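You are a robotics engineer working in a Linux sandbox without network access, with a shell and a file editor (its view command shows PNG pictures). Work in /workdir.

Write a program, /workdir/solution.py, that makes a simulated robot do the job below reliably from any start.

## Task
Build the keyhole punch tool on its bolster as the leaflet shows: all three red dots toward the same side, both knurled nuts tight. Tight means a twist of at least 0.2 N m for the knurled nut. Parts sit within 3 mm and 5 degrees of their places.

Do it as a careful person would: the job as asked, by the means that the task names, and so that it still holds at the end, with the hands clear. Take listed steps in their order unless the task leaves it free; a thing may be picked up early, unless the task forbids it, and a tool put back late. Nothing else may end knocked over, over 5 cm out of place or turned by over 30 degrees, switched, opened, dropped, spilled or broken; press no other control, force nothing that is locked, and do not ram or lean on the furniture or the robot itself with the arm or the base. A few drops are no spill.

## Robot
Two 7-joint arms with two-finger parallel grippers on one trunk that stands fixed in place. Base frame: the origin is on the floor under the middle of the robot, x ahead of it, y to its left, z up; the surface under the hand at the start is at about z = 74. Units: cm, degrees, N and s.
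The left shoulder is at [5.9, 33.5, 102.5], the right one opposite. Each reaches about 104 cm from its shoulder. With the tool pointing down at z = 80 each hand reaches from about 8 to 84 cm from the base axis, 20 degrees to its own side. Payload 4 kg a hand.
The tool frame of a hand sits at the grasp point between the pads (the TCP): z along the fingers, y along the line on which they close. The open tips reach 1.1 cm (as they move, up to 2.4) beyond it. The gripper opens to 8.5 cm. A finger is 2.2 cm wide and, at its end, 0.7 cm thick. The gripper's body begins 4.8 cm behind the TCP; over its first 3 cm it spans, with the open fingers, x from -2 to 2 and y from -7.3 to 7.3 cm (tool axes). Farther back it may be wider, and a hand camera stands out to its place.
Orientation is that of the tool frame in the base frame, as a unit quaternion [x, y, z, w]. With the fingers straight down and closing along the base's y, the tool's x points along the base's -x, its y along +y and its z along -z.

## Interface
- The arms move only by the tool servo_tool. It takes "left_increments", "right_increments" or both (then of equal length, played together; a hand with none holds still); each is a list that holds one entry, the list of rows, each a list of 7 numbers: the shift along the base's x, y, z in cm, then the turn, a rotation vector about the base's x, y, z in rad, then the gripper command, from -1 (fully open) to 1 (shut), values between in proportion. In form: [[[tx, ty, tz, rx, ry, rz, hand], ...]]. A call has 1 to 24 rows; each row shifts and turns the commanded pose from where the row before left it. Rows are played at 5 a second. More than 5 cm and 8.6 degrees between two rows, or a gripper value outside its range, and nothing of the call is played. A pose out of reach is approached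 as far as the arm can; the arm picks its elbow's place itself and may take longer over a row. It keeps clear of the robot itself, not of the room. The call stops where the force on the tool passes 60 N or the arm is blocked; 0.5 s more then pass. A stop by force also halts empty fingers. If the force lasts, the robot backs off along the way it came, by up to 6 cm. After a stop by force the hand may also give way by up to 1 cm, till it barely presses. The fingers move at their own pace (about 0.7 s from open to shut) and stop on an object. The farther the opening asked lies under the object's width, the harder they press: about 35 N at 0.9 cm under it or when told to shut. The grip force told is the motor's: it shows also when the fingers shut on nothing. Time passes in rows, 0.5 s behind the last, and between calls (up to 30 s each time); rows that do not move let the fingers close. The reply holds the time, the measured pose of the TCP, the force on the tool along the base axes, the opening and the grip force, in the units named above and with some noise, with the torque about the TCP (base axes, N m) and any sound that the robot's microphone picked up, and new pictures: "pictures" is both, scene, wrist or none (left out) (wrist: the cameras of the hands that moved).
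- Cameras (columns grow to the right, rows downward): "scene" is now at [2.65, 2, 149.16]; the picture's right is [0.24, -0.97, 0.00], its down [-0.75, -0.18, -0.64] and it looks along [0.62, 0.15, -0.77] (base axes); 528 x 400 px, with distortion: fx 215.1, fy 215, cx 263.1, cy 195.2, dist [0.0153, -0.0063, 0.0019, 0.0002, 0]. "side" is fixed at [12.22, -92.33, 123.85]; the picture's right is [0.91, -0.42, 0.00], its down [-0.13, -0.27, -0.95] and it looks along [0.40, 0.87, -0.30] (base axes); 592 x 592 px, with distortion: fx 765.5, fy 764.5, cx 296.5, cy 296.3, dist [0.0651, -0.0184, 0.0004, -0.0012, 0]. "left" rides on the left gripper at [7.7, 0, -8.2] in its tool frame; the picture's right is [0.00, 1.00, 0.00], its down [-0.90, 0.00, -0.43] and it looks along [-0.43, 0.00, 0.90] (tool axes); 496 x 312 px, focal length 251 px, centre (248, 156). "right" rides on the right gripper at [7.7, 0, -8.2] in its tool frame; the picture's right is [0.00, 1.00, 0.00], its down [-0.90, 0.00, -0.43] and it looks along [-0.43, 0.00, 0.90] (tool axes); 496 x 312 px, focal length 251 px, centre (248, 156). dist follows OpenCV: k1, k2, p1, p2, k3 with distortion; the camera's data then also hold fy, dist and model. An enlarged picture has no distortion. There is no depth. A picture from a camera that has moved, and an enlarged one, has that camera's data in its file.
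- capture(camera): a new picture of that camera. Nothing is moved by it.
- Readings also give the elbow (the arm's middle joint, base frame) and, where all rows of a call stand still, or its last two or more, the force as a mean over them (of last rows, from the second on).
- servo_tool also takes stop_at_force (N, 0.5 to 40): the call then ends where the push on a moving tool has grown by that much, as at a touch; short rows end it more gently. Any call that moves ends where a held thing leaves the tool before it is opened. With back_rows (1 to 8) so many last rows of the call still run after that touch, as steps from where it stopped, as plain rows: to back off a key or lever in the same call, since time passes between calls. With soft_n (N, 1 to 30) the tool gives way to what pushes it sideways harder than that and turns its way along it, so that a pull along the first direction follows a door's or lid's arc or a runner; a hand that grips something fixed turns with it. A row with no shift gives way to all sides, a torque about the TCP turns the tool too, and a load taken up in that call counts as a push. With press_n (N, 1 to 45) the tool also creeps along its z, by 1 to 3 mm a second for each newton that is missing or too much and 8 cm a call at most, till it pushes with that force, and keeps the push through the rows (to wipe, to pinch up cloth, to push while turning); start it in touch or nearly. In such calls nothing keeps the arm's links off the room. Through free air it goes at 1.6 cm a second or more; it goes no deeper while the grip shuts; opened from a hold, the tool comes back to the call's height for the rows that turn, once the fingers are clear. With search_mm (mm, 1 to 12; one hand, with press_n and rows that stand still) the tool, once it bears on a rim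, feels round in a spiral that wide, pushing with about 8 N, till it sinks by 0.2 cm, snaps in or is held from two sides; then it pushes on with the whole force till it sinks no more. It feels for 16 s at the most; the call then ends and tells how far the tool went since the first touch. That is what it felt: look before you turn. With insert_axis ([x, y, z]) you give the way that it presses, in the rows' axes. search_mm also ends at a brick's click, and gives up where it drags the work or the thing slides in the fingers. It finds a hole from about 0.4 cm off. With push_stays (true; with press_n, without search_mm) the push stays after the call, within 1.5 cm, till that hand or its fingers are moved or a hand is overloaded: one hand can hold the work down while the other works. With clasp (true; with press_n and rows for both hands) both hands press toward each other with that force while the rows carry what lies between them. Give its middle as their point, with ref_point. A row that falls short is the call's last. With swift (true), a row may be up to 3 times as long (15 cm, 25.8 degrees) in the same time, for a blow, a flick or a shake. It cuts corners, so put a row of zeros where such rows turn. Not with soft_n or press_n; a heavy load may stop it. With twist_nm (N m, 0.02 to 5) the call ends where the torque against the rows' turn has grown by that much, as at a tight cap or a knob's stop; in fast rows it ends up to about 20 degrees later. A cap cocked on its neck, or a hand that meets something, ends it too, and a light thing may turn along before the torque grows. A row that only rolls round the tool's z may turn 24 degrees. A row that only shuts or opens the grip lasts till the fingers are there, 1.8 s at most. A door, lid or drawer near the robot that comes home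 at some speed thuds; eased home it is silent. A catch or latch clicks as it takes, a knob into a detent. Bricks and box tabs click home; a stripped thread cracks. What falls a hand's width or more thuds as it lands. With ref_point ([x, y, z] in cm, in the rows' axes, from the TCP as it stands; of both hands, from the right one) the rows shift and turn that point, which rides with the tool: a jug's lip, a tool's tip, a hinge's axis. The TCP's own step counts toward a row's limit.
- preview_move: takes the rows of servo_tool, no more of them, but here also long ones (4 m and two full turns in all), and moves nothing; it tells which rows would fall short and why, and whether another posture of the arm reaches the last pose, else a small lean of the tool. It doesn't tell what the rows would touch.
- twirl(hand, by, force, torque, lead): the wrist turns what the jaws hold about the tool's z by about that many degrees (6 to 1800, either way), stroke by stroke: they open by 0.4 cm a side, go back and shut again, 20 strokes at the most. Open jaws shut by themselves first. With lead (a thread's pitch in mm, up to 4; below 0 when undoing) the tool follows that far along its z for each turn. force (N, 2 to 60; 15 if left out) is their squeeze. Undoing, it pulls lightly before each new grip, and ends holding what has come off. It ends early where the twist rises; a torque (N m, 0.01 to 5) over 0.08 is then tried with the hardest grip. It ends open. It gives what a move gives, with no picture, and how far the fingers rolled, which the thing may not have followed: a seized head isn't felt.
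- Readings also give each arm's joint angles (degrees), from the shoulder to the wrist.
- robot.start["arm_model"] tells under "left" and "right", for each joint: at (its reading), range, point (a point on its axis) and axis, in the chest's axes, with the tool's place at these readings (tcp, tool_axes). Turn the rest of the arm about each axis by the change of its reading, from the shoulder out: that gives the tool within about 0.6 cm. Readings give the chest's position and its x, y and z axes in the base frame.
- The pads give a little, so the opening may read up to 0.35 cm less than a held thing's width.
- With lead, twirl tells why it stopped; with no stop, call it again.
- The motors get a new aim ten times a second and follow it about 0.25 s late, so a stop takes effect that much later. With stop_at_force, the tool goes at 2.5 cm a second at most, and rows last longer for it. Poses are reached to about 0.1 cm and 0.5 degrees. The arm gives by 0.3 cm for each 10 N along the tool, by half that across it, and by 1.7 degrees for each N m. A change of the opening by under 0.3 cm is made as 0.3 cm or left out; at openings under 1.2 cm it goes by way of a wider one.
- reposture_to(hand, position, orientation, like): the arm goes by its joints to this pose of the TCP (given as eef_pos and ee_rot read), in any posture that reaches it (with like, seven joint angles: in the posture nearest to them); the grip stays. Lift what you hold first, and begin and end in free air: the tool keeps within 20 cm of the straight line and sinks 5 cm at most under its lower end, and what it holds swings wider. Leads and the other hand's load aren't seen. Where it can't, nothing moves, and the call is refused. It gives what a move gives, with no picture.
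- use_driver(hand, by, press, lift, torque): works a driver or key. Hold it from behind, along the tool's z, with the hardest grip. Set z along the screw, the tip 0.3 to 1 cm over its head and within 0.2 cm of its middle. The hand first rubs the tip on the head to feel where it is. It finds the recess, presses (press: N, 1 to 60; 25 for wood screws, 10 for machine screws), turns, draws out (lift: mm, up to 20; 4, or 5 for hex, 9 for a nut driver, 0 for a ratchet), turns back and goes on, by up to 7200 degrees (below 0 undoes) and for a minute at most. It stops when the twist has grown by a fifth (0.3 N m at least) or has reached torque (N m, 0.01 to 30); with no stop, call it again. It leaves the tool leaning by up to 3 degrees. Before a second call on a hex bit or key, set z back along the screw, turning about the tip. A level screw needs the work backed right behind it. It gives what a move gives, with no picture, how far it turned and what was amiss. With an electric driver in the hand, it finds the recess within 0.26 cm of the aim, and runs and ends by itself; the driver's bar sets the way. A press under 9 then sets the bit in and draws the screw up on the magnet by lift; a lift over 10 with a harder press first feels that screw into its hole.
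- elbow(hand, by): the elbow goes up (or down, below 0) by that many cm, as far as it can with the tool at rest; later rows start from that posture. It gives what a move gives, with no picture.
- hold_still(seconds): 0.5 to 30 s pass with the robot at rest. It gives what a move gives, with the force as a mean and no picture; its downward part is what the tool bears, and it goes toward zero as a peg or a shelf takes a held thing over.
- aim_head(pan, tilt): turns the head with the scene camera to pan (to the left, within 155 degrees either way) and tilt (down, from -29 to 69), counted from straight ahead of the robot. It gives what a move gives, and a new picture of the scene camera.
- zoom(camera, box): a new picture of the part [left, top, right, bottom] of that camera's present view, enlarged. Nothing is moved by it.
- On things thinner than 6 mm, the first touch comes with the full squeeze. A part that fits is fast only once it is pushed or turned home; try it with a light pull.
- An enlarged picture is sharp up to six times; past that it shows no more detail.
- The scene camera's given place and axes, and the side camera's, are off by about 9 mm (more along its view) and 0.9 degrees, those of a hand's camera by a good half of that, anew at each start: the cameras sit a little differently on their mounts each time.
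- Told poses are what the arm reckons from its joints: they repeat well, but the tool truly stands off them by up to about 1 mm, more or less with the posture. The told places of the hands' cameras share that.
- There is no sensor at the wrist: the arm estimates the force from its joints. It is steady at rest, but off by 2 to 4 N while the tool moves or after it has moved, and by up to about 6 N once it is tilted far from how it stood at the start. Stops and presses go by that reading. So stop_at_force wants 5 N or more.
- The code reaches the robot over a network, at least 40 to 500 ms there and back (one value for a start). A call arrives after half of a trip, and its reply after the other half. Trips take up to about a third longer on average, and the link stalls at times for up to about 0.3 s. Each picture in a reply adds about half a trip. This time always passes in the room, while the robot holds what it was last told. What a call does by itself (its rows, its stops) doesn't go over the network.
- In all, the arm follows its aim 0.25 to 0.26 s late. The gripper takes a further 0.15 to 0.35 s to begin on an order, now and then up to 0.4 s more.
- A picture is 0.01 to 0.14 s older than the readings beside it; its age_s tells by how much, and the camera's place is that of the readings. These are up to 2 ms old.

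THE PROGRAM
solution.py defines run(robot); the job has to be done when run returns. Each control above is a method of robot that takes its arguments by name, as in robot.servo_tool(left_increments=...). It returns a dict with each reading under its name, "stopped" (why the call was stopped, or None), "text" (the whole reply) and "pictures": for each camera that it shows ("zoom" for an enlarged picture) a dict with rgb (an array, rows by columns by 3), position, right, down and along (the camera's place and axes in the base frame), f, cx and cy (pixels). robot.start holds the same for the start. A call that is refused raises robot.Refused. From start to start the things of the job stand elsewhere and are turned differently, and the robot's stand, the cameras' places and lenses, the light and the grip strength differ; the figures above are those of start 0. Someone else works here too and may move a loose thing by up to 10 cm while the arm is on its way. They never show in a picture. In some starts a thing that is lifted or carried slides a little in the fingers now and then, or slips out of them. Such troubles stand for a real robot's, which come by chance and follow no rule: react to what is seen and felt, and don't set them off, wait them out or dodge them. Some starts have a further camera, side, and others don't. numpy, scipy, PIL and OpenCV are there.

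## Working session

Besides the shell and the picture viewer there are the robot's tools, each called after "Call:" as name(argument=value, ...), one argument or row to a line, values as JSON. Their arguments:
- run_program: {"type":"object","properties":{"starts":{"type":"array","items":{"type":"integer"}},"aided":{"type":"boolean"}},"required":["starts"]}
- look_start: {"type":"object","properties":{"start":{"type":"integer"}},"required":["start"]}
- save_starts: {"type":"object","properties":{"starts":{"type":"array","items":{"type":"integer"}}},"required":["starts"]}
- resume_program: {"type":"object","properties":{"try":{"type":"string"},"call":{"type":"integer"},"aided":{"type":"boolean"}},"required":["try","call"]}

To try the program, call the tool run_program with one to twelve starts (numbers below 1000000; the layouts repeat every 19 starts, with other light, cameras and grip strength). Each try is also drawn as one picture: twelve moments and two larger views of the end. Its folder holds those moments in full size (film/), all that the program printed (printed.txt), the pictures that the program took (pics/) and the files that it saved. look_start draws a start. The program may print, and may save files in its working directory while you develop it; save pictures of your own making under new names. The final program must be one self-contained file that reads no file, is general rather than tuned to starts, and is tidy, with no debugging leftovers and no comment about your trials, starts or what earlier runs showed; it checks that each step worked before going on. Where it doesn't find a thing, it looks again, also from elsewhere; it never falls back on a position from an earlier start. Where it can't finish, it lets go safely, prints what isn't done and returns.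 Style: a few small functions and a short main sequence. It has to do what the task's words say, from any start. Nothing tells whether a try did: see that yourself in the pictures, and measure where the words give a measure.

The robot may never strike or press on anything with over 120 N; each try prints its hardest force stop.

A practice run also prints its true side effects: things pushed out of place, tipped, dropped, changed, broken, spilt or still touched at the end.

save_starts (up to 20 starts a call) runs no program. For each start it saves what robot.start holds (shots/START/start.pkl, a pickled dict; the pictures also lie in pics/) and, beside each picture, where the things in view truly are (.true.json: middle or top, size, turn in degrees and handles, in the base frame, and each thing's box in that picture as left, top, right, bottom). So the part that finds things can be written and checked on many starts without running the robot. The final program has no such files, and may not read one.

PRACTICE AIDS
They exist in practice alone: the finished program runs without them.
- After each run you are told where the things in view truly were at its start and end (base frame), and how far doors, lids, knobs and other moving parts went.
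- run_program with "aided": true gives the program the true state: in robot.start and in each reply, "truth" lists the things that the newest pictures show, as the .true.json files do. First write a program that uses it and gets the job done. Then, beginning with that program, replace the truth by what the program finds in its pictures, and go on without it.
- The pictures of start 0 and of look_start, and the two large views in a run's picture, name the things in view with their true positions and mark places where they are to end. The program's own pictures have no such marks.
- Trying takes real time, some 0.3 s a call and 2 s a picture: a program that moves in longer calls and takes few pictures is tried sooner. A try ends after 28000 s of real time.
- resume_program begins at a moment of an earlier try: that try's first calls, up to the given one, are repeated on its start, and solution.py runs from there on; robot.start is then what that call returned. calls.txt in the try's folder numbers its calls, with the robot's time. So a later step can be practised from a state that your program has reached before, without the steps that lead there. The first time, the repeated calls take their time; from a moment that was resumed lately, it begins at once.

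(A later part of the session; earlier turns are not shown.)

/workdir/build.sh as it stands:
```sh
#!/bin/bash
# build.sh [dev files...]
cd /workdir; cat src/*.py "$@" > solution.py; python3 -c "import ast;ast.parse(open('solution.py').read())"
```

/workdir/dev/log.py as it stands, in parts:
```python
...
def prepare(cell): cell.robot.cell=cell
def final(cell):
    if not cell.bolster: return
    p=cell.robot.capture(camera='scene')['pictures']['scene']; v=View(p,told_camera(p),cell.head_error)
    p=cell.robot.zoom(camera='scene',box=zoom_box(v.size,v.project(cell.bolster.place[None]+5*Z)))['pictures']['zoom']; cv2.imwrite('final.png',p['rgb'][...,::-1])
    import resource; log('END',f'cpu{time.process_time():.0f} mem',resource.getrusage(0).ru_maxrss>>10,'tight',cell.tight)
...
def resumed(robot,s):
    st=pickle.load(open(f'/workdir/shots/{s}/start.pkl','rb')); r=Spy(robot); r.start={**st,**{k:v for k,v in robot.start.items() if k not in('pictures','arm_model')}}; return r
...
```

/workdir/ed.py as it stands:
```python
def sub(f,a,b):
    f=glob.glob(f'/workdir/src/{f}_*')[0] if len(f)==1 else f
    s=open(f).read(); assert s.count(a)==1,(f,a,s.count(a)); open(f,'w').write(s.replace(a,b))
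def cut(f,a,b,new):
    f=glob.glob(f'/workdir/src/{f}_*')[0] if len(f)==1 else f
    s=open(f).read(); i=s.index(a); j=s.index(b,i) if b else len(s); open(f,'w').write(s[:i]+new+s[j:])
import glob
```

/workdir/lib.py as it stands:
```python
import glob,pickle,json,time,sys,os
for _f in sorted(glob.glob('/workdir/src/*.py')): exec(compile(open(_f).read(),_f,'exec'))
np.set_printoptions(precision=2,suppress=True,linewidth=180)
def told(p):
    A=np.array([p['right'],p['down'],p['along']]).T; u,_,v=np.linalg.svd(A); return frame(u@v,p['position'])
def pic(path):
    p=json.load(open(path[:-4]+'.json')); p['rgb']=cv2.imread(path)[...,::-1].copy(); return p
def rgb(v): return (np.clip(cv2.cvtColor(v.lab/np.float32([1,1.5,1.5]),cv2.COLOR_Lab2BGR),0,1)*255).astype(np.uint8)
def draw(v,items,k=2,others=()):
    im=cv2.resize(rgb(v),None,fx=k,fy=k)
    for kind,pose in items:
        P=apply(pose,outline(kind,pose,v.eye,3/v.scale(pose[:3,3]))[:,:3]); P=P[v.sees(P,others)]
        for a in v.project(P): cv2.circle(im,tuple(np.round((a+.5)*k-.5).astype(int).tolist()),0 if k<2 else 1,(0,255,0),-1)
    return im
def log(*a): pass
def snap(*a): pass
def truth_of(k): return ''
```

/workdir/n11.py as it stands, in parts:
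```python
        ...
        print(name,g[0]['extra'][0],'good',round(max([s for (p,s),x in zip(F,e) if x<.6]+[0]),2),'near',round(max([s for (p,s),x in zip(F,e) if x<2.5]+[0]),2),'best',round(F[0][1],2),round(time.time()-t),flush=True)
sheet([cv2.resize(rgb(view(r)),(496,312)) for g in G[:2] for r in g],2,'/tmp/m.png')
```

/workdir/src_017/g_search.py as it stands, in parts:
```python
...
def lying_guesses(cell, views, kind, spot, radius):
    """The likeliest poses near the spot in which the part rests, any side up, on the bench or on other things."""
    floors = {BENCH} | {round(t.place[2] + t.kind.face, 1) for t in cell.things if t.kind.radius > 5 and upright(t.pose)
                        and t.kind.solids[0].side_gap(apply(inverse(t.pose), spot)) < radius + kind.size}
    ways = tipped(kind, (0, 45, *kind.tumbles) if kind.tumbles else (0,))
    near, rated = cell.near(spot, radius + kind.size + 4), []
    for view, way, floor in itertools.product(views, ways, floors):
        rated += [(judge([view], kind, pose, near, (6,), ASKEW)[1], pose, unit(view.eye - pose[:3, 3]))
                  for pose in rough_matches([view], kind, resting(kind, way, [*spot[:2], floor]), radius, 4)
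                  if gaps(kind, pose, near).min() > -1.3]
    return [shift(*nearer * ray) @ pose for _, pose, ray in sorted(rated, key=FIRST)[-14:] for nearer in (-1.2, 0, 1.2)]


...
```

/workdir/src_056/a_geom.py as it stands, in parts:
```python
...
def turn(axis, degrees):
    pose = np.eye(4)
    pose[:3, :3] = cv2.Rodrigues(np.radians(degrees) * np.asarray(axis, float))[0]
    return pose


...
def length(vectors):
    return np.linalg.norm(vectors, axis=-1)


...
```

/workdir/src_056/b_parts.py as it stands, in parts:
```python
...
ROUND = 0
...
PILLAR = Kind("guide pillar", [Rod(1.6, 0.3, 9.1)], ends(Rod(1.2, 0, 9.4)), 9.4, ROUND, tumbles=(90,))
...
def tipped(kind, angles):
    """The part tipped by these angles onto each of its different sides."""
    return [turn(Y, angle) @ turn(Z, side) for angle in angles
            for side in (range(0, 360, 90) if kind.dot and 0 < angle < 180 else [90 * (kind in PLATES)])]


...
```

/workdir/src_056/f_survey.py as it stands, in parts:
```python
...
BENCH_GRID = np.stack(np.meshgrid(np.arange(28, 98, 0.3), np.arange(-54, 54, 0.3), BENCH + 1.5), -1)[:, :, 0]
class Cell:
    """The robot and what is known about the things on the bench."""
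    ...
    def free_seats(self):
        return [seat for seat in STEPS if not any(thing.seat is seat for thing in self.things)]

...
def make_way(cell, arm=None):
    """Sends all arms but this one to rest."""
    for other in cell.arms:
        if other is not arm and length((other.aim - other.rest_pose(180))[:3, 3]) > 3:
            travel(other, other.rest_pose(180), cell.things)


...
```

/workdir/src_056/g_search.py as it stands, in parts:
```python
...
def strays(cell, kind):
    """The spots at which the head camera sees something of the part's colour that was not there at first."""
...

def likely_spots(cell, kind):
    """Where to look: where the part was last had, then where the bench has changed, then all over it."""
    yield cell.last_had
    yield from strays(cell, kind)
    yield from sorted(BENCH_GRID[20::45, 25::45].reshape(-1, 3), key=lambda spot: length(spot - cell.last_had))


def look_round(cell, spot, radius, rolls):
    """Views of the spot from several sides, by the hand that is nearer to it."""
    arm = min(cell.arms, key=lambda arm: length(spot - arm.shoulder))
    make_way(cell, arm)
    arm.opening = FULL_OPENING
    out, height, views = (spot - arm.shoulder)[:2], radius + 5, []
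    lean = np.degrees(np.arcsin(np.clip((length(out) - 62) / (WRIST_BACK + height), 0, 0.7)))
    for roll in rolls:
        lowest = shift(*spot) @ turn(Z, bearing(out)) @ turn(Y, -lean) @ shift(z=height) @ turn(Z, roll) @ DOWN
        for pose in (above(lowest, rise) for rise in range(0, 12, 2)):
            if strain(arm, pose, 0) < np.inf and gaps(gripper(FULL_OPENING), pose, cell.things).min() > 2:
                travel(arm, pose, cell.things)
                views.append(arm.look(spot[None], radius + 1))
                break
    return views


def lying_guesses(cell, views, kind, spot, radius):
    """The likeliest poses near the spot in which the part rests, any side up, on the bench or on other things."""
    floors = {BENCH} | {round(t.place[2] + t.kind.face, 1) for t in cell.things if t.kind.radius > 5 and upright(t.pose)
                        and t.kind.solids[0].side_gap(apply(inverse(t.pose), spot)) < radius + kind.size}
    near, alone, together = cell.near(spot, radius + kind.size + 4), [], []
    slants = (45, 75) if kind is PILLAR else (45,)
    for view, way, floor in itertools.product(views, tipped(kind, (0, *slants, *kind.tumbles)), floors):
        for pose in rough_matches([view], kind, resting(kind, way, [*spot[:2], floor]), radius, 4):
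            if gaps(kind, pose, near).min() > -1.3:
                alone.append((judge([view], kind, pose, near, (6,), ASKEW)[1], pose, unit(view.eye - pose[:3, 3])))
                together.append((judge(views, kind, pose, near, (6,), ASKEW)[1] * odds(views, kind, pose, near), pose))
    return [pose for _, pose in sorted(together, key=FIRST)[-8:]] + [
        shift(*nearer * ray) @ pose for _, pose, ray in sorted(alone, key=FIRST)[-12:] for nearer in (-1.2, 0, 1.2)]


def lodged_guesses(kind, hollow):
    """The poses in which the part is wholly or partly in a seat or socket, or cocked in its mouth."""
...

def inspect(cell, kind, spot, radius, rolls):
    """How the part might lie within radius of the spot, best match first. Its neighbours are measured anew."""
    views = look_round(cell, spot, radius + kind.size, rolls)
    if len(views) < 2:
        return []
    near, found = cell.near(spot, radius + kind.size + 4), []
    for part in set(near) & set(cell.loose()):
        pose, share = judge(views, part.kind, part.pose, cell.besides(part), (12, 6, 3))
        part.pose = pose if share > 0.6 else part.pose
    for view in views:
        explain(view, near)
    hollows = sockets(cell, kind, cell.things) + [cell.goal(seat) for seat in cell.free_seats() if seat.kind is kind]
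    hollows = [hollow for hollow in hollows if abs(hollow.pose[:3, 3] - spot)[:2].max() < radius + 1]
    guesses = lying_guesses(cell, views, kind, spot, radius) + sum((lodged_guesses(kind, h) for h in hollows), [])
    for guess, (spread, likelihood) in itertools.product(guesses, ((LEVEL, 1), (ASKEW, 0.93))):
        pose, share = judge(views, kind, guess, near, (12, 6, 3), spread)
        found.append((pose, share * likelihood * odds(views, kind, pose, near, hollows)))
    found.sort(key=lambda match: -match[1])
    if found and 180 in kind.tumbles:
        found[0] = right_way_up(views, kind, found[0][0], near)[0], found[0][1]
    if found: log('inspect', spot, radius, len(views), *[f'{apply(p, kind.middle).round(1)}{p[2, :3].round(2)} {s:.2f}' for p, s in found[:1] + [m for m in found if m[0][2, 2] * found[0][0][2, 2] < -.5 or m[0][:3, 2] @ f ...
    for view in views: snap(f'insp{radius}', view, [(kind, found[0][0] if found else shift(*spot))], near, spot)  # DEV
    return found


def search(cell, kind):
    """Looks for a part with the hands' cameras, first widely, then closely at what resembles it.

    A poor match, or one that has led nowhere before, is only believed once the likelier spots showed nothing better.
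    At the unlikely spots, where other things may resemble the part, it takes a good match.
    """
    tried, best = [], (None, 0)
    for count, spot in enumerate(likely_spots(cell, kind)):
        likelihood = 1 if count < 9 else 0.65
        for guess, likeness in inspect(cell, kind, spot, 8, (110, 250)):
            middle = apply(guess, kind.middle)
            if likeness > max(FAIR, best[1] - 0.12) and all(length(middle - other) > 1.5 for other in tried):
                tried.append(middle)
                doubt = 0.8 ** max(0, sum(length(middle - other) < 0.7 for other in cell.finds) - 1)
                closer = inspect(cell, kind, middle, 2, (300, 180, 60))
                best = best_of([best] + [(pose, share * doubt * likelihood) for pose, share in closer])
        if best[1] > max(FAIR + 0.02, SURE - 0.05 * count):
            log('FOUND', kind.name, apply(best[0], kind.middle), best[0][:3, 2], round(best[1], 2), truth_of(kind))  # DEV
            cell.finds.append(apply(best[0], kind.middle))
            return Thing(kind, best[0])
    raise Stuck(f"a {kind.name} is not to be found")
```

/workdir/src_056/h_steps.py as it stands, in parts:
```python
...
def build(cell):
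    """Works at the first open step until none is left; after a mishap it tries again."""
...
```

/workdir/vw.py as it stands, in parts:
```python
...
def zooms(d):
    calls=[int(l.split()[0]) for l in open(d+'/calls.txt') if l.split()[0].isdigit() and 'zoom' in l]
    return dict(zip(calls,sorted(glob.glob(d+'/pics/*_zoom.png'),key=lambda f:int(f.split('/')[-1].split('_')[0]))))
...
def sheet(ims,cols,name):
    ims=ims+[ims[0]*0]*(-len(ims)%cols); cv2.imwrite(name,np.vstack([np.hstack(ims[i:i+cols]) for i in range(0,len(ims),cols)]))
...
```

Call:
run_program(
  starts=[88,89,90,91,92,93,94,95,96,97],
  aided=false,
)

```text
start 88: the program ran to its end; ended at 1459 s after 450 calls; force stops 0; side effects: none; picture: runs/056_start88/film.png
truly, at the start (base frame, cm): keyhole die middle [54.3, -25.2, 77.9], turned -90.0 degrees; keyhole punch middle [44.0, -24.4, 76.5], turned 30.0 degrees; stripper plate middle [38.4, 27.0, 74.4], turned -141.0 degrees; punch plate middle [57.4, 28.3, 75.9], turned -104.0 degrees; shank plate middle [70.2, 23.7, 75.9], turned -60.0 degrees; guide pillar middle [68.7, -13.6, 79.0], turned -90.0 degrees; round die middle [54.3, -13.6, 77.9], turned -90.0 degrees; stock guide middle [76.5, -9.9, 74.5], turned 155.0 degrees; die spring middle [61.5, -13.6, 78.3], turned -90.0 degrees; round punch middle [74.5, -16.8, 76.5], turned -48.0 degrees; guide pillar middle [68.7, -19.4, 79.0], turned -90.0 degrees; round die middle [54.3, -19.4, 77.9], turned -90.0 degrees; stock guide middle [76.1, 5.9, 74.5], turned 115.0 degrees; die spring middle [61.5, -19.4, 78.3], turned -90.0 degrees; round punch middle [41.6, -4.0, 76.5], turned -151.0 degrees; knurled nut middle [54.3, -31.0, 77.4], turned -90.0 degrees
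truly, at the end (base frame, cm): keyhole die middle [58.0, 4.5, 76.5], turned -90.0 degrees; keyhole punch middle [57.9, 4.5, 80.9], turned -90.0 degrees; stripper plate middle [58.0, 4.6, 78.3], turned 90.0 degrees; punch plate middle [57.9, 4.5, 83.6], turned 90.0 degrees; shank plate middle [58.0, 4.5, 85.3], turned -90.0 degrees; guide pillar middle [58.0, 12.8, 79.1], turned -56.0 degrees; round die middle [58.0, 7.8, 76.5], turned -15.0 degrees; stock guide middle [58.0, -0.7, 77.3], turned 90.0 degrees; die spring middle [58.0, 12.8, 80.2], turned -60.0 degrees; round punch middle [57.9, 1.3, 80.9], turned 28.0 degrees; guide pillar middle [58.0, -3.6, 79.1], turned -79.0 degrees; round die middle [58.0, 1.3, 76.5], turned -15.0 degrees; stock guide middle [58.0, 9.7, 77.3], turned 90.0 degrees; die spring middle [58.0, -3.6, 80.2], turned -75.0 degrees; round punch middle [57.9, 7.7, 80.9], turned -179.0 degrees; knurled nut middle [58.0, -0.6, 84.8], turned -62.0 degrees
Trying again, as the keyhole die slipped out of the fingers.
A nut is tight, at about 0.29 N m.
A nut is tight, at about 0.30 N m.

start 89: the program ran to its end; ended at 1523 s after 443 calls; force stops 0; side effects: none; picture: runs/056_start89/film.png
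truly, at the start (base frame, cm): keyhole die middle [59.3, -35.2, 77.9], turned -90.0 degrees; keyhole punch middle [63.1, -46.0, 76.5], turned -83.0 degrees; stripper plate middle [38.7, 11.3, 74.4], turned -125.0 degrees; punch plate middle [67.2, 32.1, 75.9], turned -102.0 degrees; shank plate middle [74.0, 5.2, 75.9], turned 94.0 degrees; guide pillar middle [73.7, -23.6, 79.0], turned -90.0 degrees; round die middle [59.3, -23.6, 77.9], turned -90.0 degrees; stock guide middle [53.3, -7.7, 74.5], turned 7.0 degrees; die spring middle [66.5, -23.6, 78.3], turned -90.0 degrees; round punch middle [88.6, -43.0, 76.5], turned 45.0 degrees; guide pillar middle [73.7, -29.4, 79.0], turned -90.0 degrees; round die middle [59.3, -29.4, 77.9], turned -90.0 degrees; stock guide middle [78.0, -12.4, 74.5], turned -138.0 degrees; die spring middle [66.5, -29.4, 78.3], turned -90.0 degrees; round punch middle [51.3, -18.8, 76.5], turned 91.0 degrees; knurled nut middle [59.3, -41.0, 77.4], turned -90.0 degrees
truly, at the end (base frame, cm): keyhole die middle [63.0, -5.5, 76.5], turned -90.0 degrees; keyhole punch middle [63.1, -5.4, 80.9], turned -90.0 degrees; stripper plate middle [63.0, -5.4, 78.3], turned -90.0 degrees; punch plate middle [63.1, -5.4, 83.6], turned 90.0 degrees; shank plate middle [63.1, -5.4, 85.3], turned 90.0 degrees; guide pillar middle [63.0, 2.8, 79.1], turned -79.0 degrees; round die middle [63.0, -2.3, 76.5], turned -15.0 degrees; stock guide middle [63.0, -0.2, 77.3], turned 90.0 degrees; die spring middle [63.0, 2.8, 80.2], turned -75.0 degrees; round punch middle [63.1, -8.6, 80.9], turned 135.0 degrees; guide pillar middle [63.0, -13.6, 79.1], turned -79.0 degrees; round die middle [63.0, -8.7, 76.5], turned 0.0 degrees; stock guide middle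 [63.0, -10.7, 77.3], turned -90.0 degrees; die spring middle [63.0, -13.5, 80.2], turned -75.0 degrees; round punch middle [63.1, -2.2, 80.9], turned 152.0 degrees; knurled nut middle [63.1, -10.6, 84.8], turned -65.0 degrees
Trying again, as the stripper plate is not where it was seen.
A nut is tight, at about 0.29 N m.
A nut is tight, at about 0.30 N m.

start 90: the program ran to its end; ended at 1379 s after 424 calls; force stops 0; side effects: none; picture: runs/056_start90/film.png
truly, at the start (base frame, cm): keyhole die middle [57.1, -36.2, 77.9], turned -90.0 degrees; keyhole punch middle [46.3, -31.7, 76.5], turned 81.0 degrees; stripper plate middle [65.1, 25.4, 74.4], turned -166.0 degrees; punch plate middle [38.8, 4.0, 75.9], turned -90.0 degrees; shank plate middle [75.9, 10.2, 75.9], turned -85.0 degrees; guide pillar middle [71.5, -24.6, 79.0], turned -90.0 degrees; round die middle [57.1, -24.6, 77.9], turned -90.0 degrees; stock guide middle [45.9, -3.5, 74.5], turned 161.0 degrees; die spring middle [64.3, -24.6, 78.3], turned -90.0 degrees; round punch middle [39.6, -23.3, 76.5], turned 144.0 degrees; guide pillar middle [71.5, -30.4, 79.0], turned -90.0 degrees; round die middle [57.1, -30.4, 77.9], turned -90.0 degrees; stock guide middle [57.2, 13.7, 74.5], turned 65.0 degrees; die spring middle [64.3, -30.4, 78.3], turned -90.0 degrees; round punch middle [48.3, -11.4, 76.5], turned 47.0 degrees; knurled nut middle [57.1, -42.0, 77.4], turned -90.0 degrees
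truly, at the end (base frame, cm): keyhole die middle [58.0, -5.5, 76.5], turned -90.0 degrees; keyhole punch middle [58.1, -5.5, 80.9], turned -90.0 degrees; stripper plate middle [58.0, -5.4, 78.3], turned 90.0 degrees; punch plate middle [58.1, -5.5, 83.6], turned -90.0 degrees; shank plate middle [58.1, -5.5, 85.3], turned -90.0 degrees; guide pillar middle [58.0, 2.8, 79.1], turned -79.0 degrees; round die middle [58.0, -2.3, 76.5], turned -15.0 degrees; stock guide middle [58.0, -10.7, 77.3], turned -90.0 degrees; die spring middle [58.0, 2.8, 80.2], turned -75.0 degrees; round punch middle [58.1, -8.7, 80.9], turned -156.0 degrees; guide pillar middle [58.0, -13.6, 79.1], turned -79.0 degrees; round die middle [58.0, -8.7, 76.5], turned 0.0 degrees; stock guide middle [58.0, -0.2, 77.3], turned 90.0 degrees; die spring middle [58.0, -13.6, 80.2], turned -76.0 degrees; round punch middle [58.1, -2.3, 80.9], turned 17.0 degrees; knurled nut middle [58.1, -10.7, 84.8], turned -54.0 degrees
A nut is tight, at about 0.28 N m.
A nut is tight, at about 0.32 N m.

start 91: the program ran to its end; ended at 1508 s after 423 calls; force stops 0; side effects: none; picture: runs/056_start91/film.png
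truly, at the start (base frame, cm): keyhole die middle [48.1, -27.0, 77.9], turned -86.0 degrees; keyhole punch middle [69.7, -10.9, 76.5], turned 63.0 degrees; stripper plate middle [35.6, 24.2, 74.4], turned -130.0 degrees; punch plate middle [60.3, 36.0, 75.9], turned 54.0 degrees; shank plate middle [73.9, 17.3, 75.9], turned -69.0 degrees; guide pillar middle [61.5, -14.3, 79.0], turned -86.0 degrees; round die middle [47.2, -15.4, 77.9], turned -86.0 degrees; stock guide middle [45.0, 5.3, 74.5], turned 55.0 degrees; die spring middle [54.3, -14.9, 78.3], turned -86.0 degrees; round punch middle [42.4, -6.2, 76.5], turned 125.0 degrees; guide pillar middle [62.0, -20.1, 79.0], turned -86.0 degrees; round die middle [47.6, -21.2, 77.9], turned -86.0 degrees; stock guide middle [72.7, -1.5, 74.5], turned -167.0 degrees; die spring middle [54.8, -20.6, 78.3], turned -86.0 degrees; round punch middle [74.3, -10.6, 76.5], turned -115.0 degrees; knurled nut middle [48.5, -32.8, 77.4], turned -86.0 degrees
truly, at the end (base frame, cm): keyhole die middle [58.0, 4.5, 76.5], turned -90.0 degrees; keyhole punch middle [58.0, 4.6, 80.9], turned -91.0 degrees; stripper plate middle [58.0, 4.6, 78.3], turned -90.0 degrees; punch plate middle [57.9, 4.6, 83.6], turned -90.0 degrees; shank plate middle [58.0, 4.6, 85.3], turned -91.0 degrees; guide pillar middle [58.0, 12.8, 79.1], turned -56.0 degrees; round die middle [58.0, 7.8, 76.5], turned -120.0 degrees; stock guide middle [58.0, 9.8, 77.3], turned 90.0 degrees; die spring middle [58.0, 12.8, 80.2], turned -60.0 degrees; round punch middle [57.9, 7.8, 80.9], turned 95.0 degrees; guide pillar middle [58.0, -3.6, 79.1], turned -79.0 degrees; round die middle [58.0, 1.3, 76.5], turned -15.0 degrees; stock guide middle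 [58.0, -0.6, 77.3], turned -90.0 degrees; die spring middle [58.0, -3.5, 80.2], turned -75.0 degrees; knurled nut middle [57.9, -0.6, 84.8], turned -92.0 degrees; knurled nut middle [57.9, 9.8, 84.8], turned -81.0 degrees
A nut is tight, at about 0.33 N m.
A nut is tight, at about 0.31 N m.

start 92: the program ran to its end; ended at 1502 s after 415 calls; force stops 0; side effects: none; picture: runs/056_start92/film.png
truly, at the start (base frame, cm): keyhole die middle [50.7, -19.0, 77.9], turned -93.0 degrees; keyhole punch middle [73.6, -19.6, 76.5], turned -123.0 degrees; stripper plate middle [49.2, 37.4, 74.4], turned -106.0 degrees; punch plate middle [72.1, 42.5, 75.9], turned -20.0 degrees; shank plate middle [70.7, 21.1, 75.9], turned 80.0 degrees; guide pillar middle [65.7, -8.1, 79.0], turned -93.0 degrees; round die middle [51.3, -7.4, 77.9], turned -93.0 degrees; stock guide middle [43.8, 19.1, 74.5], turned 77.0 degrees; die spring middle [58.5, -7.8, 78.3], turned -93.0 degrees; round punch middle [43.4, -3.4, 76.5], turned 59.0 degrees; guide pillar middle [65.4, -13.9, 79.0], turned -93.0 degrees; round die middle [51.0, -13.2, 77.9], turned -93.0 degrees; stock guide middle [46.6, 10.5, 74.5], turned -33.0 degrees; die spring middle [58.2, -13.6, 78.3], turned -93.0 degrees; round punch middle [48.6, -34.6, 76.5], turned 98.0 degrees; knurled nut middle [50.4, -24.8, 77.4], turned -93.0 degrees
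truly, at the end (base frame, cm): keyhole die middle [58.0, 9.5, 76.5], turned -90.0 degrees; keyhole punch middle [58.0, 9.6, 80.9], turned -90.0 degrees; stripper plate middle [58.1, 9.6, 78.3], turned 90.0 degrees; punch plate middle [58.0, 9.6, 83.6], turned -90.0 degrees; shank plate middle [58.0, 9.6, 85.3], turned 90.0 degrees; guide pillar middle [58.0, 17.8, 79.1], turned -78.0 degrees; round die middle [58.0, 12.7, 76.5], turned -135.0 degrees; stock guide middle [58.0, 14.8, 77.3], turned 90.0 degrees; die spring middle [58.1, 17.8, 80.2], turned -74.0 degrees; round punch middle [58.0, 12.8, 80.9], turned 30.0 degrees; guide pillar middle [58.1, 1.4, 79.1], turned -79.0 degrees; round die middle [58.0, 6.3, 76.5], turned -30.0 degrees; stock guide middle [58.0, 4.3, 77.3], turned -90.0 degrees; die spring middle [58.1, 1.4, 80.2], turned -90.0 degrees; round punch middle [58.0, 6.4, 80.9], turned 173.0 degrees; knurled nut middle [58.0, 4.4, 84.8], turned -112.0 degrees
A nut is tight, at about 0.33 N m.
A nut is tight, at about 0.32 N m.

start 93: the program ran to its end; ended at 1490 s after 423 calls; force stops 0; side effects: none; picture: runs/056_start93/film.png
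truly, at the start (base frame, cm): keyhole die middle [60.1, -25.3, 77.9], turned -86.0 degrees; keyhole punch middle [34.3, -26.7, 76.5], turned -15.0 degrees; stripper plate middle [47.0, 41.6, 74.4], turned -94.0 degrees; punch plate middle [59.4, 32.9, 75.9], turned -94.0 degrees; shank plate middle [70.8, 26.0, 75.9], turned -75.0 degrees; guide pillar middle [73.7, -12.8, 79.0], turned -86.0 degrees; round die middle [59.4, -13.7, 77.9], turned -86.0 degrees; stock guide middle [45.6, 18.6, 74.5], turned 166.0 degrees; die spring middle [66.5, -13.3, 78.3], turned -86.0 degrees; round punch middle [40.3, -20.9, 76.5], turned -170.0 degrees; guide pillar middle [74.1, -18.6, 79.0], turned -86.0 degrees; round die middle [59.7, -19.5, 77.9], turned -86.0 degrees; stock guide middle [73.6, 2.5, 74.5], turned 90.0 degrees; die spring middle [66.9, -19.1, 78.3], turned -86.0 degrees; round punch middle [58.2, -3.9, 76.9], turned -152.0 degrees; knurled nut middle [60.4, -31.1, 77.4], turned -86.0 degrees
truly, at the end (base frame, cm): keyhole die middle [58.0, 4.5, 76.5], turned -90.0 degrees; keyhole punch middle [58.0, 4.5, 80.9], turned -90.0 degrees; stripper plate middle [58.0, 4.6, 78.3], turned 90.0 degrees; punch plate middle [58.0, 4.5, 83.6], turned 90.0 degrees; shank plate middle [58.0, 4.5, 85.3], turned -91.0 degrees; guide pillar middle [58.0, 12.8, 79.1], turned -56.0 degrees; round die middle [58.0, 7.7, 76.5], turned -15.0 degrees; stock guide middle [58.0, 9.7, 77.3], turned 90.0 degrees; die spring middle [58.0, 12.8, 80.2], turned -60.0 degrees; round punch middle [58.0, 7.7, 80.9], turned 176.0 degrees; guide pillar middle [58.0, -3.6, 79.1], turned -79.0 degrees; round die middle [58.0, 1.3, 76.5], turned -15.0 degrees; stock guide middle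 [58.0, -0.7, 77.3], turned 90.0 degrees; die spring middle [58.0, -3.6, 80.2], turned -76.0 degrees; round punch middle [58.0, 1.3, 80.9], turned -106.0 degrees; knurled nut middle [58.0, -0.7, 84.8], turned -83.0 degrees
Trying again, as the shank plate slipped out of the fingers.
A nut is tight, at about 0.33 N m.
A nut is tight, at about 0.31 N m.

start 94: the program ran to its end; ended at 1589 s after 349 calls; force stops 0; side effects: none; picture: runs/056_start94/film.png
truly, at the start (base frame, cm): keyhole die middle [52.0, -25.3, 77.9], turned -89.0 degrees; keyhole punch middle [46.9, -30.2, 76.5], turned 59.0 degrees; stripper plate middle [39.0, 5.9, 74.4], turned -81.0 degrees; punch plate middle [41.3, 27.0, 75.9], turned -1.0 degrees; shank plate middle [68.0, 42.6, 75.9], turned 38.0 degrees; guide pillar middle [66.2, -13.4, 79.0], turned -89.0 degrees; round die middle [51.8, -13.7, 77.9], turned -89.0 degrees; stock guide middle [75.5, -6.0, 74.5], turned 87.0 degrees; die spring middle [59.0, -13.5, 78.3], turned -89.0 degrees; round punch middle [77.7, -2.0, 76.5], turned 53.0 degrees; guide pillar middle [66.3, -19.2, 79.0], turned -89.0 degrees; round die middle [51.9, -19.5, 77.9], turned -89.0 degrees; stock guide middle [70.4, 1.8, 74.5], turned -36.0 degrees; die spring middle [59.1, -19.3, 78.3], turned -89.0 degrees; round punch middle [73.9, -9.8, 76.5], turned -59.0 degrees; knurled nut middle [52.1, -31.1, 77.4], turned -89.0 degrees
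truly, at the end (base frame, cm): keyhole die middle [57.7, 4.2, 77.6], turned -90.0 degrees; keyhole punch middle [46.9, -30.2, 76.5], turned 59.0 degrees; stripper plate middle [39.0, 5.9, 74.4], turned -81.0 degrees; punch plate middle [41.3, 27.0, 75.9], turned -1.0 degrees; shank plate middle [68.0, 42.6, 75.9], turned 38.0 degrees; guide pillar middle [66.2, -13.4, 79.0], turned -89.0 degrees; round die middle [51.8, -13.7, 77.9], turned -89.0 degrees; stock guide middle [75.5, -6.0, 74.5], turned 87.0 degrees; die spring middle [59.0, -13.5, 78.3], turned -89.0 degrees; round punch middle [77.7, -2.0, 76.5], turned 53.0 degrees; guide pillar middle [66.3, -19.2, 79.0], turned -89.0 degrees; round die middle [51.9, -19.5, 77.9], turned -89.0 degrees; stock guide middle [70.4, 1.8, 74.5], turned -36.0 degrees; die spring middle [59.1, -19.3, 78.3], turned -89.0 degrees; round punch middle [73.9, -9.8, 76.5], turned -59.0 degrees; knurled nut middle [52.1, -31.1, 77.4], turned -89.0 degrees
Trying again, as the keyhole die slipped out of the fingers.
Stopped, as a keyhole die is not to be found. Not done: fitting a keyhole die, fitting a round die, fitting a round die, fitting a stock guide, fitting a stock guide, fitting a guide pillar, fitting a guide pillar, fitting a stripper plate, fitting a die spring, fitting a die spring, fitting a punch plate, fitting a keyhole punch, fitting a round punch, fitting a round punch, fitting a shank plate, fitting a knurled nut, fitting a knurled nut, tightening the nuts.

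start 95: the program ran to its end; ended at 1768 s after 513 calls; force stops 0; side effects: none; picture: runs/056_start95/film.png
truly, at the start (base frame, cm): keyhole die middle [58.3, -13.9, 77.9], turned -91.0 degrees; keyhole punch middle [61.1, 14.3, 76.5], turned -141.0 degrees; stripper plate middle [63.6, 43.4, 74.4], turned -82.0 degrees; punch plate middle [75.8, 41.9, 75.9], turned -86.0 degrees; shank plate middle [81.4, 22.4, 75.9], turned -113.0 degrees; guide pillar middle [72.9, -2.6, 79.0], turned -91.0 degrees; round die middle [58.5, -2.3, 77.9], turned -91.0 degrees; stock guide middle [51.4, 37.0, 74.5], turned 137.0 degrees; die spring middle [65.7, -2.5, 78.3], turned -91.0 degrees; round punch middle [79.7, -16.2, 76.5], turned -83.0 degrees; guide pillar middle [72.8, -8.4, 79.0], turned -91.0 degrees; round die middle [58.4, -8.1, 77.9], turned -91.0 degrees; stock guide middle [51.2, 14.4, 74.5], turned 11.0 degrees; die spring middle [65.6, -8.3, 78.3], turned -91.0 degrees; round punch middle [85.5, 11.2, 76.5], turned -31.0 degrees; knurled nut middle [58.2, -19.7, 77.4], turned -91.0 degrees
truly, at the end (base frame, cm): keyhole die middle [68.0, 14.5, 76.5], turned -90.0 degrees; keyhole punch middle [68.0, 14.5, 80.9], turned -90.0 degrees; stripper plate middle [68.0, 14.6, 78.3], turned 90.0 degrees; punch plate middle [68.0, 14.5, 83.6], turned 90.0 degrees; shank plate middle [68.1, 14.5, 85.3], turned -90.0 degrees; guide pillar middle [68.0, 22.7, 79.1], turned -79.0 degrees; round die middle [68.0, 17.7, 76.5], turned -150.0 degrees; stock guide middle [68.0, 19.7, 77.3], turned 90.0 degrees; die spring middle [68.1, 22.8, 80.2], turned -74.0 degrees; round punch middle [68.0, 11.3, 80.9], turned -23.0 degrees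; guide pillar middle [68.0, 6.4, 79.1], turned -79.0 degrees; round die middle [68.0, 11.3, 76.5], turned -150.0 degrees; stock guide middle [68.0, 9.3, 77.3], turned -90.0 degrees; die spring middle [68.1, 6.4, 80.2], turned -75.0 degrees; round punch middle [68.0, 17.7, 80.9], turned -105.0 degrees; knurled nut middle [68.0, 9.3, 84.8], turned -112.0 degrees
Trying again, as the keyhole die is not where it was seen.
Trying again, as the stock guide slipped out of the fingers.
Trying again, as the guide pillar slipped out of the fingers.
Trying again, as the keyhole punch slipped out of the fingers.
A nut is tight, at about 0.25 N m.
A nut is tight, at about 0.35 N m.

start 96: the program ran to its end; ended at 1419 s after 437 calls; force stops 0; side effects: none; picture: runs/056_start96/film.png
truly, at the start (base frame, cm): keyhole die middle [59.3, -25.2, 77.9], turned -90.0 degrees; keyhole punch middle [48.0, -28.7, 76.5], turned 175.0 degrees; stripper plate middle [41.4, 14.5, 74.4], turned -25.0 degrees; punch plate middle [60.5, 29.5, 75.9], turned -78.0 degrees; shank plate middle [71.4, 25.0, 75.9], turned 69.0 degrees; guide pillar middle [73.7, -13.6, 79.0], turned -90.0 degrees; round die middle [59.3, -13.6, 77.9], turned -90.0 degrees; stock guide middle [48.8, -3.2, 74.5], turned -82.0 degrees; die spring middle [66.5, -13.6, 78.3], turned -90.0 degrees; round punch middle [86.5, -30.7, 76.5], turned 90.0 degrees; guide pillar middle [73.7, -19.4, 79.0], turned -90.0 degrees; round die middle [59.3, -19.4, 77.9], turned -90.0 degrees; stock guide middle [77.6, 5.5, 74.5], turned 92.0 degrees; die spring middle [66.5, -19.4, 78.3], turned -90.0 degrees; round punch middle [52.6, -12.7, 76.5], turned 153.0 degrees; knurled nut middle [59.3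, -31.0, 77.4], turned -90.0 degrees
truly, at the end (base frame, cm): keyhole die middle [63.0, 4.5, 76.5], turned -90.0 degrees; keyhole punch middle [63.1, 4.5, 80.9], turned -90.0 degrees; stripper plate middle [63.1, 4.6, 78.3], turned -90.0 degrees; punch plate middle [63.1, 4.6, 83.6], turned -90.0 degrees; shank plate middle [63.0, 4.5, 85.3], turned 90.0 degrees; guide pillar middle [63.0, 12.8, 79.1], turned -56.0 degrees; round die middle [63.0, 7.7, 76.5], turned -15.0 degrees; stock guide middle [63.0, -0.7, 77.3], turned -90.0 degrees; die spring middle [63.0, 12.9, 80.2], turned -60.0 degrees; round punch middle [63.1, 1.3, 80.9], turned -178.0 degrees; guide pillar middle [63.1, -3.6, 79.1], turned -79.0 degrees; round die middle [63.0, 1.3, 76.5], turned -15.0 degrees; stock guide middle [63.0, 9.8, 77.3], turned 90.0 degrees; die spring middle [63.1, -3.6, 80.2], turned -75.0 degrees; round punch middle [63.0, 7.7, 80.9], turned 123.0 degrees; knurled nut middle [63.1, -0.6, 84.8], turned -82.0 degrees
A nut is tight, at about 0.29 N m.
A nut is tight, at about 0.30 N m.

start 97: the program ran to its end; ended at 1449 s after 420 calls; force stops 0; side effects: none; picture: runs/056_start97/film.png
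truly, at the start (base frame, cm): keyhole die middle [55.1, -35.9, 77.9], turned -88.0 degrees; keyhole punch middle [41.8, -30.5, 76.5], turned 13.0 degrees; stripper plate middle [42.5, 12.8, 74.4], turned -101.0 degrees; punch plate middle [55.8, 24.0, 75.9], turned -81.0 degrees; shank plate middle [67.8, 15.7, 75.9], turned 178.0 degrees; guide pillar middle [69.1, -23.8, 79.0], turned -88.0 degrees; round die middle [54.7, -24.3, 77.9], turned -88.0 degrees; stock guide middle [44.9, -4.8, 74.5], turned -78.0 degrees; die spring middle [61.9, -24.1, 78.3], turned -88.0 degrees; round punch middle [73.8, -15.4, 76.5], turned 100.0 degrees; guide pillar middle [69.3, -29.6, 79.0], turned -88.0 degrees; round die middle [54.9, -30.1, 77.9], turned -88.0 degrees; stock guide middle [66.4, 8.2, 74.5], turned -91.0 degrees; die spring middle [62.1, -29.9, 78.3], turned -88.0 degrees; round punch middle [43.9, -15.6, 76.5], turned 8.0 degrees; knurled nut middle [55.3, -41.7, 77.4], turned -88.0 degrees
truly, at the end (base frame, cm): keyhole die middle [58.0, -5.5, 76.5], turned -90.0 degrees; keyhole punch middle [58.0, -5.5, 80.9], turned -90.0 degrees; stripper plate middle [58.0, -5.4, 78.3], turned -90.0 degrees; punch plate middle [58.1, -5.5, 83.6], turned -90.0 degrees; shank plate middle [58.1, -5.4, 85.3], turned 90.0 degrees; guide pillar middle [58.0, 2.8, 79.1], turned -56.0 degrees; round die middle [58.0, -2.3, 76.5], turned -15.0 degrees; stock guide middle [58.0, -10.7, 77.3], turned -90.0 degrees; die spring middle [58.0, 2.8, 80.2], turned -75.0 degrees; round punch middle [58.0, -2.3, 80.9], turned 160.0 degrees; guide pillar middle [58.0, -13.6, 79.1], turned -79.0 degrees; round die middle [58.0, -8.7, 76.5], turned 0.0 degrees; stock guide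 middle [58.0, -0.2, 77.3], turned -90.0 degrees; die spring middle [58.0, -13.6, 80.2], turned -76.0 degrees; round punch middle [58.0, -8.7, 80.9], turned 53.0 degrees; knurled nut middle [58.0, -10.7, 84.8], turned -68.0 degrees
A nut is tight, at about 0.28 N m.
A nut is tight, at about 0.30 N m.
```

```bash
cd /workdir; sed -n 40,75p runs/056_start94/calls.txt | awk '{printf "%s:%s:%s  ", $1,$2,substr($4,1,5)} END {print ""}'; python3 - <<'EOF'
from vw import *
Z_=zooms('runs/056_start94'); ks=[k for k in Z_ if k>45]
print(ks[:22])
ims=[cv2.resize(cv2.imread(Z_[k]),(397,250)) for k in ks[:5]]
ims.append(cv2.resize(cv2.imread(list(zooms('runs/056_start91').values())[-1]),(397,250)))
for im,k in zip(ims,ks[:5]+['91 end']): cv2.putText(im,str(k),(3,14),0,.5,(0,255,255),1)
sheet(ims,3,'/tmp/m.png')
EOF
```

```text
40:110.6:aim_h  41:111.0:zoom  42:111.4:zoom  43:111.8:zoom  44:112.2:zoom  45:112.6:zoom  46:113.0:zoom  47:146.8:servo  48:147.1:zoom  49:149.3:servo  50:149.5:zoom  51:153.4:servo  52:155.4:servo  53:157.7:servo  54:161.2:servo  55:162.9:servo  56:165.4:servo  57:170.2:servo  58:171.3:elbow  59:172.4:servo  60:178.0:servo  61:178.2:zoom  62:184.0:servo  63:185.1:servo  64:185.4:zoom  65:210.9:servo  66:212.1:aim_h  67:212.5:zoom  68:212.9:zoom  69:213.3:zoom  70:213.7:zoom  71:214.1:zoom  72:214.5:zoom  73:220.3:servo  74:220.6:zoom  75:226.3:servo  
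[46, 48, 50, 61, 64, 67, 68, 69, 70, 71, 72, 74, 77, 80, 83, 88, 91, 94, 97, 100, 103, 106]
```

View /tmp/m.png

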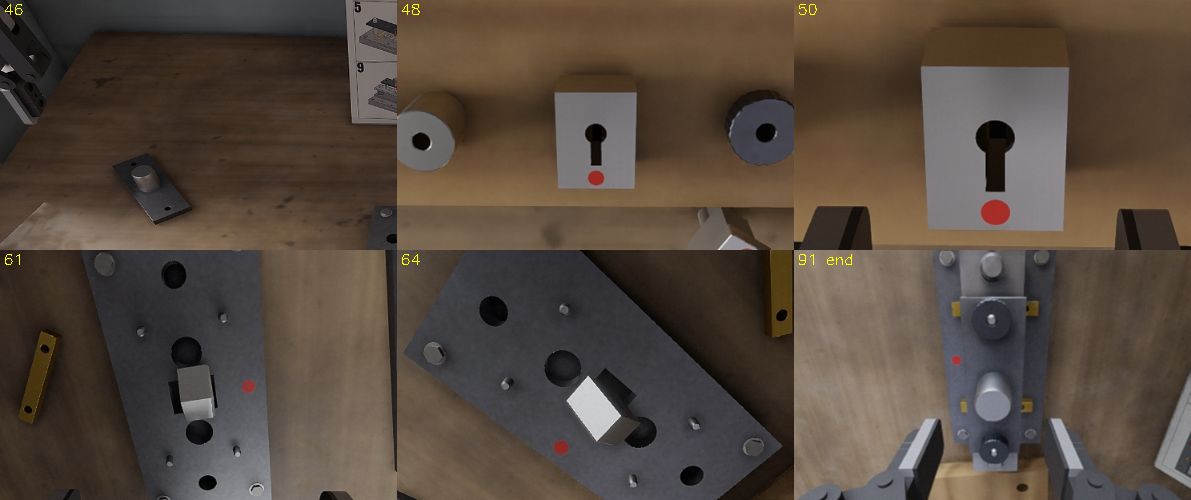

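```bash
cd /workdir && python3 - <<'EOF'
from ed import *
cut('g', 'def likely_spots', 'def look_round', '''def likely_spots(cell, kind):
    """Where to look, and for which ways of lying: where the part was last had, then where the bench has changed,
    then there again for a part that is wedged at any angle, and last all over the bench.
    """
    usual = tipped(kind, (0, 45, *[75] * (kind is PILLAR), *kind.tumbles))
    yield cell.last_had, usual
    changed = strays(cell, kind)
    yield from ((spot, usual) for spot in changed)
    step = 15 if kind.period == ROUND else 30
    wedged = [turn(Y, tilt) @ turn(Z, side) for tilt in range(step, 180, step) for side in range(0, kind.period or 1, 45)]
    yield from ((spot, wedged) for spot in (cell.last_had, *changed[:1]))
    everywhere = BENCH_GRID[20::45, 25::45].reshape(-1, 3)
    yield from ((spot, usual) for spot in sorted(everywhere, key=lambda spot: length(spot - cell.last_had)))


''')
sub('g', '''def lying_guesses(cell, views, kind, spot, radius):
    """The likeliest poses near the spot in which the part rests, any side up, on the bench or on other things."""''',
'''def lying_guesses(cell, views, kind, ways, spot, radius):
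    """The likeliest poses near the spot in which the part rests, in one of these ways, on the bench or on things."""''')
sub('g', '''    slants = (45, 75) if kind is PILLAR else (45,)
    for view, way, floor in itertools.product(views, tipped(kind, (0, *slants, *kind.tumbles)), floors):
''', '''    for view, way, floor in itertools.product(views, ways, floors):
''')
sub('g', 'def inspect(cell, kind, spot, radius, rolls):', 'def inspect(cell, kind, ways, spot, radius, rolls):')
sub('g', '''    guesses = lying_guesses(cell, views, kind, spot, radius) + sum((lodged_guesses(kind, h) for h in hollows), [])
''', '''    guesses = lying_guesses(cell, views, kind, ways, spot, radius) + sum((lodged_guesses(kind, h) for h in hollows), [])
''')
sub('g', '''    for count, spot in enumerate(likely_spots(cell, kind)):
        likelihood = 1 if count < 9 else 0.65
        for guess, likeness in inspect(cell, kind, spot, 8, (110, 250)):
''', '''    for count, (spot, ways) in enumerate(likely_spots(cell, kind)):
        likelihood = 1 if count < 11 else 0.65
        for guess, likeness in inspect(cell, kind, ways, spot, 8, (110, 250)):
''')
sub('g', 'closer = inspect(cell, kind, middle, 2,', 'closer = inspect(cell, kind, ways, middle, 2,')
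EOF
awk 'length>120 && !/DEV$/' src/g_search.py
cat > dev/e24.py <<'EOF'

_ls = likely_spots
def likely_spots(cell, kind):
    return itertools.islice(_ls(cell, kind), 5)
def run(robot):
    robot = resumed(robot, 18); cell = Cell(robot); prepare(cell)
    global open_steps
    _os = open_steps
    open_steps = lambda cell: [] if robot.n > 260 or len(cell.free_seats()) < 17 else _os(cell)
    try: build(cell)
    except (Stuck, robot.Refused) as e: print('Stopped', e)
    make_way(cell); final(cell)
EOF
./build.sh dev/log.py dev/e24.py
```

```text
    wedged = [turn(Y, tilt) @ turn(Z, side) for tilt in range(step, 180, step) for side in range(0, kind.period or 1, 45)]
```

Call:
resume_program(
  try="056_start94",
  call=59,
  aided=true,
)

```text
start 94: the program ran to its end; ended at 699 s after 120 calls; force stops 0; side effects: none; picture: runs/057_start94/film.png
truly, at the start (base frame, cm): keyhole die middle [52.0, -25.3, 77.9], turned -89.0 degrees; keyhole punch middle [46.9, -30.2, 76.5], turned 59.0 degrees; stripper plate middle [39.0, 5.9, 74.4], turned -81.0 degrees; punch plate middle [41.3, 27.0, 75.9], turned -1.0 degrees; shank plate middle [68.0, 42.6, 75.9], turned 38.0 degrees; guide pillar middle [66.2, -13.4, 79.0], turned -89.0 degrees; round die middle [51.8, -13.7, 77.9], turned -89.0 degrees; stock guide middle [75.5, -6.0, 74.5], turned 87.0 degrees; die spring middle [59.0, -13.5, 78.3], turned -89.0 degrees; round punch middle [77.7, -2.0, 76.5], turned 53.0 degrees; guide pillar middle [66.3, -19.2, 79.0], turned -89.0 degrees; round die middle [51.9, -19.5, 77.9], turned -89.0 degrees; stock guide middle [70.4, 1.8, 74.5], turned -36.0 degrees; die spring middle [59.1, -19.3, 78.3], turned -89.0 degrees; round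 punch middle [73.9, -9.8, 76.5], turned -59.0 degrees; knurled nut middle [52.1, -31.1, 77.4], turned -89.0 degrees
truly, at the end (base frame, cm): keyhole die middle [57.7, 4.3, 77.6], turned -90.0 degrees; keyhole punch middle [46.9, -30.2, 76.5], turned 59.0 degrees; stripper plate middle [39.0, 5.9, 74.4], turned -81.0 degrees; punch plate middle [41.3, 27.0, 75.9], turned -1.0 degrees; shank plate middle [68.0, 42.6, 75.9], turned 38.0 degrees; guide pillar middle [66.2, -13.4, 79.0], turned -89.0 degrees; round die middle [51.8, -13.7, 77.9], turned -89.0 degrees; stock guide middle [75.5, -6.0, 74.5], turned 87.0 degrees; die spring middle [59.0, -13.5, 78.3], turned -89.0 degrees; round punch middle [77.7, -2.0, 76.5], turned 53.0 degrees; guide pillar middle [66.3, -19.2, 79.0], turned -89.0 degrees; round die middle [51.9, -19.5, 77.9], turned -89.0 degrees; stock guide middle [70.4, 1.8, 74.5], turned -36.0 degrees; die spring middle [59.1, -19.3, 78.3], turned -89.0 degrees; round punch middle [73.9, -9.8, 76.5], turned -59.0 degrees; knurled nut middle [52.1, -31.1, 77.4], turned -89.0 degrees
Stopped a keyhole die is not to be found
```

```bash
cd /workdir && grep -E "inspect|strays|FOUND|=====|TROUBLE|DRAG|^done|^look|END|HELD" runs/057_start94/log.txt | cut -c1-190
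```

```text
inspect [57.97  4.52 75.5 ] 8 2 [57.7  4.4 78. ][ 0.98 -0.15 -0.09] 0.35 [57.7  3.5 77.9][-1.   -0.03  0.07] 0.33
strays [] []
inspect [57.97  4.52 75.5 ] 8 2 [57.7  4.2 77.5][ 0.72  0.69 -0.01] 0.60 [57.9  4.2 77.5][ 0.72 -0.69  0.01] 0.55
inspect [57.71  4.17 77.52] 2 3 [57.7  4.1 77.5][-0.72 -0.69  0.  ] 0.60 [57.9  4.  78.3][-0.04 -0.51 -0.86] 0.19
FOUND keyhole die [57.73  4.14 77.54] [ 1. -0.  0.] 0.6 [([57.7, 4.2, 77.6], 90, -90.0)]
DRAG keyhole die [56.63  4.14 77.54] [-8.    0.02  0.  ] left 0.0 [-0.  0. -1.]
inspect [56.63  4.14 75.5 ] 8 2 [57.6  4.  77.5][ 0.5  -0.86 -0.1 ] 0.46 [57.7  4.  77.5][-0.5  -0.86  0.1 ] 0.46
inspect [57.58  3.99 77.5 ] 2 3 [57.7  4.3 77.6][-0.06  1.   -0.03] 0.28 [57.8  5.1 78. ][ 0.01 -0.17 -0.99] 0.13
strays [] []
inspect [56.63  4.14 75.5 ] 8 2 [57.8  4.2 77.5][0.77 0.64 0.  ] 0.58 [57.9  4.2 77.5][ 0.77 -0.64  0.01] 0.55
inspect [62.5  6.  75.5] 8 2 [62.4 13.4 78.1][-1.  0.  0.] 0.20 [58.2  4.6 77. ][-0.23  0.77  0.59] 0.20
inspect [49.   6.  75.5] 8 2 [40.4  9.9 76.1][-1. -0. -0.] 0.16 [41.3  5.  76.1][ 1. -0. -0.] 0.15
inspect [62.5 -7.5 75.5] 8 2 [63.5 -5.5 78.8][-0.04  1.    0.08] 0.19 [62.5 -4.3 78. ][ 0.05  0.04 -1.  ] 0.09
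TROUBLE a keyhole die is not to be found cpu401
END cpu401 mem 236 tight []
```

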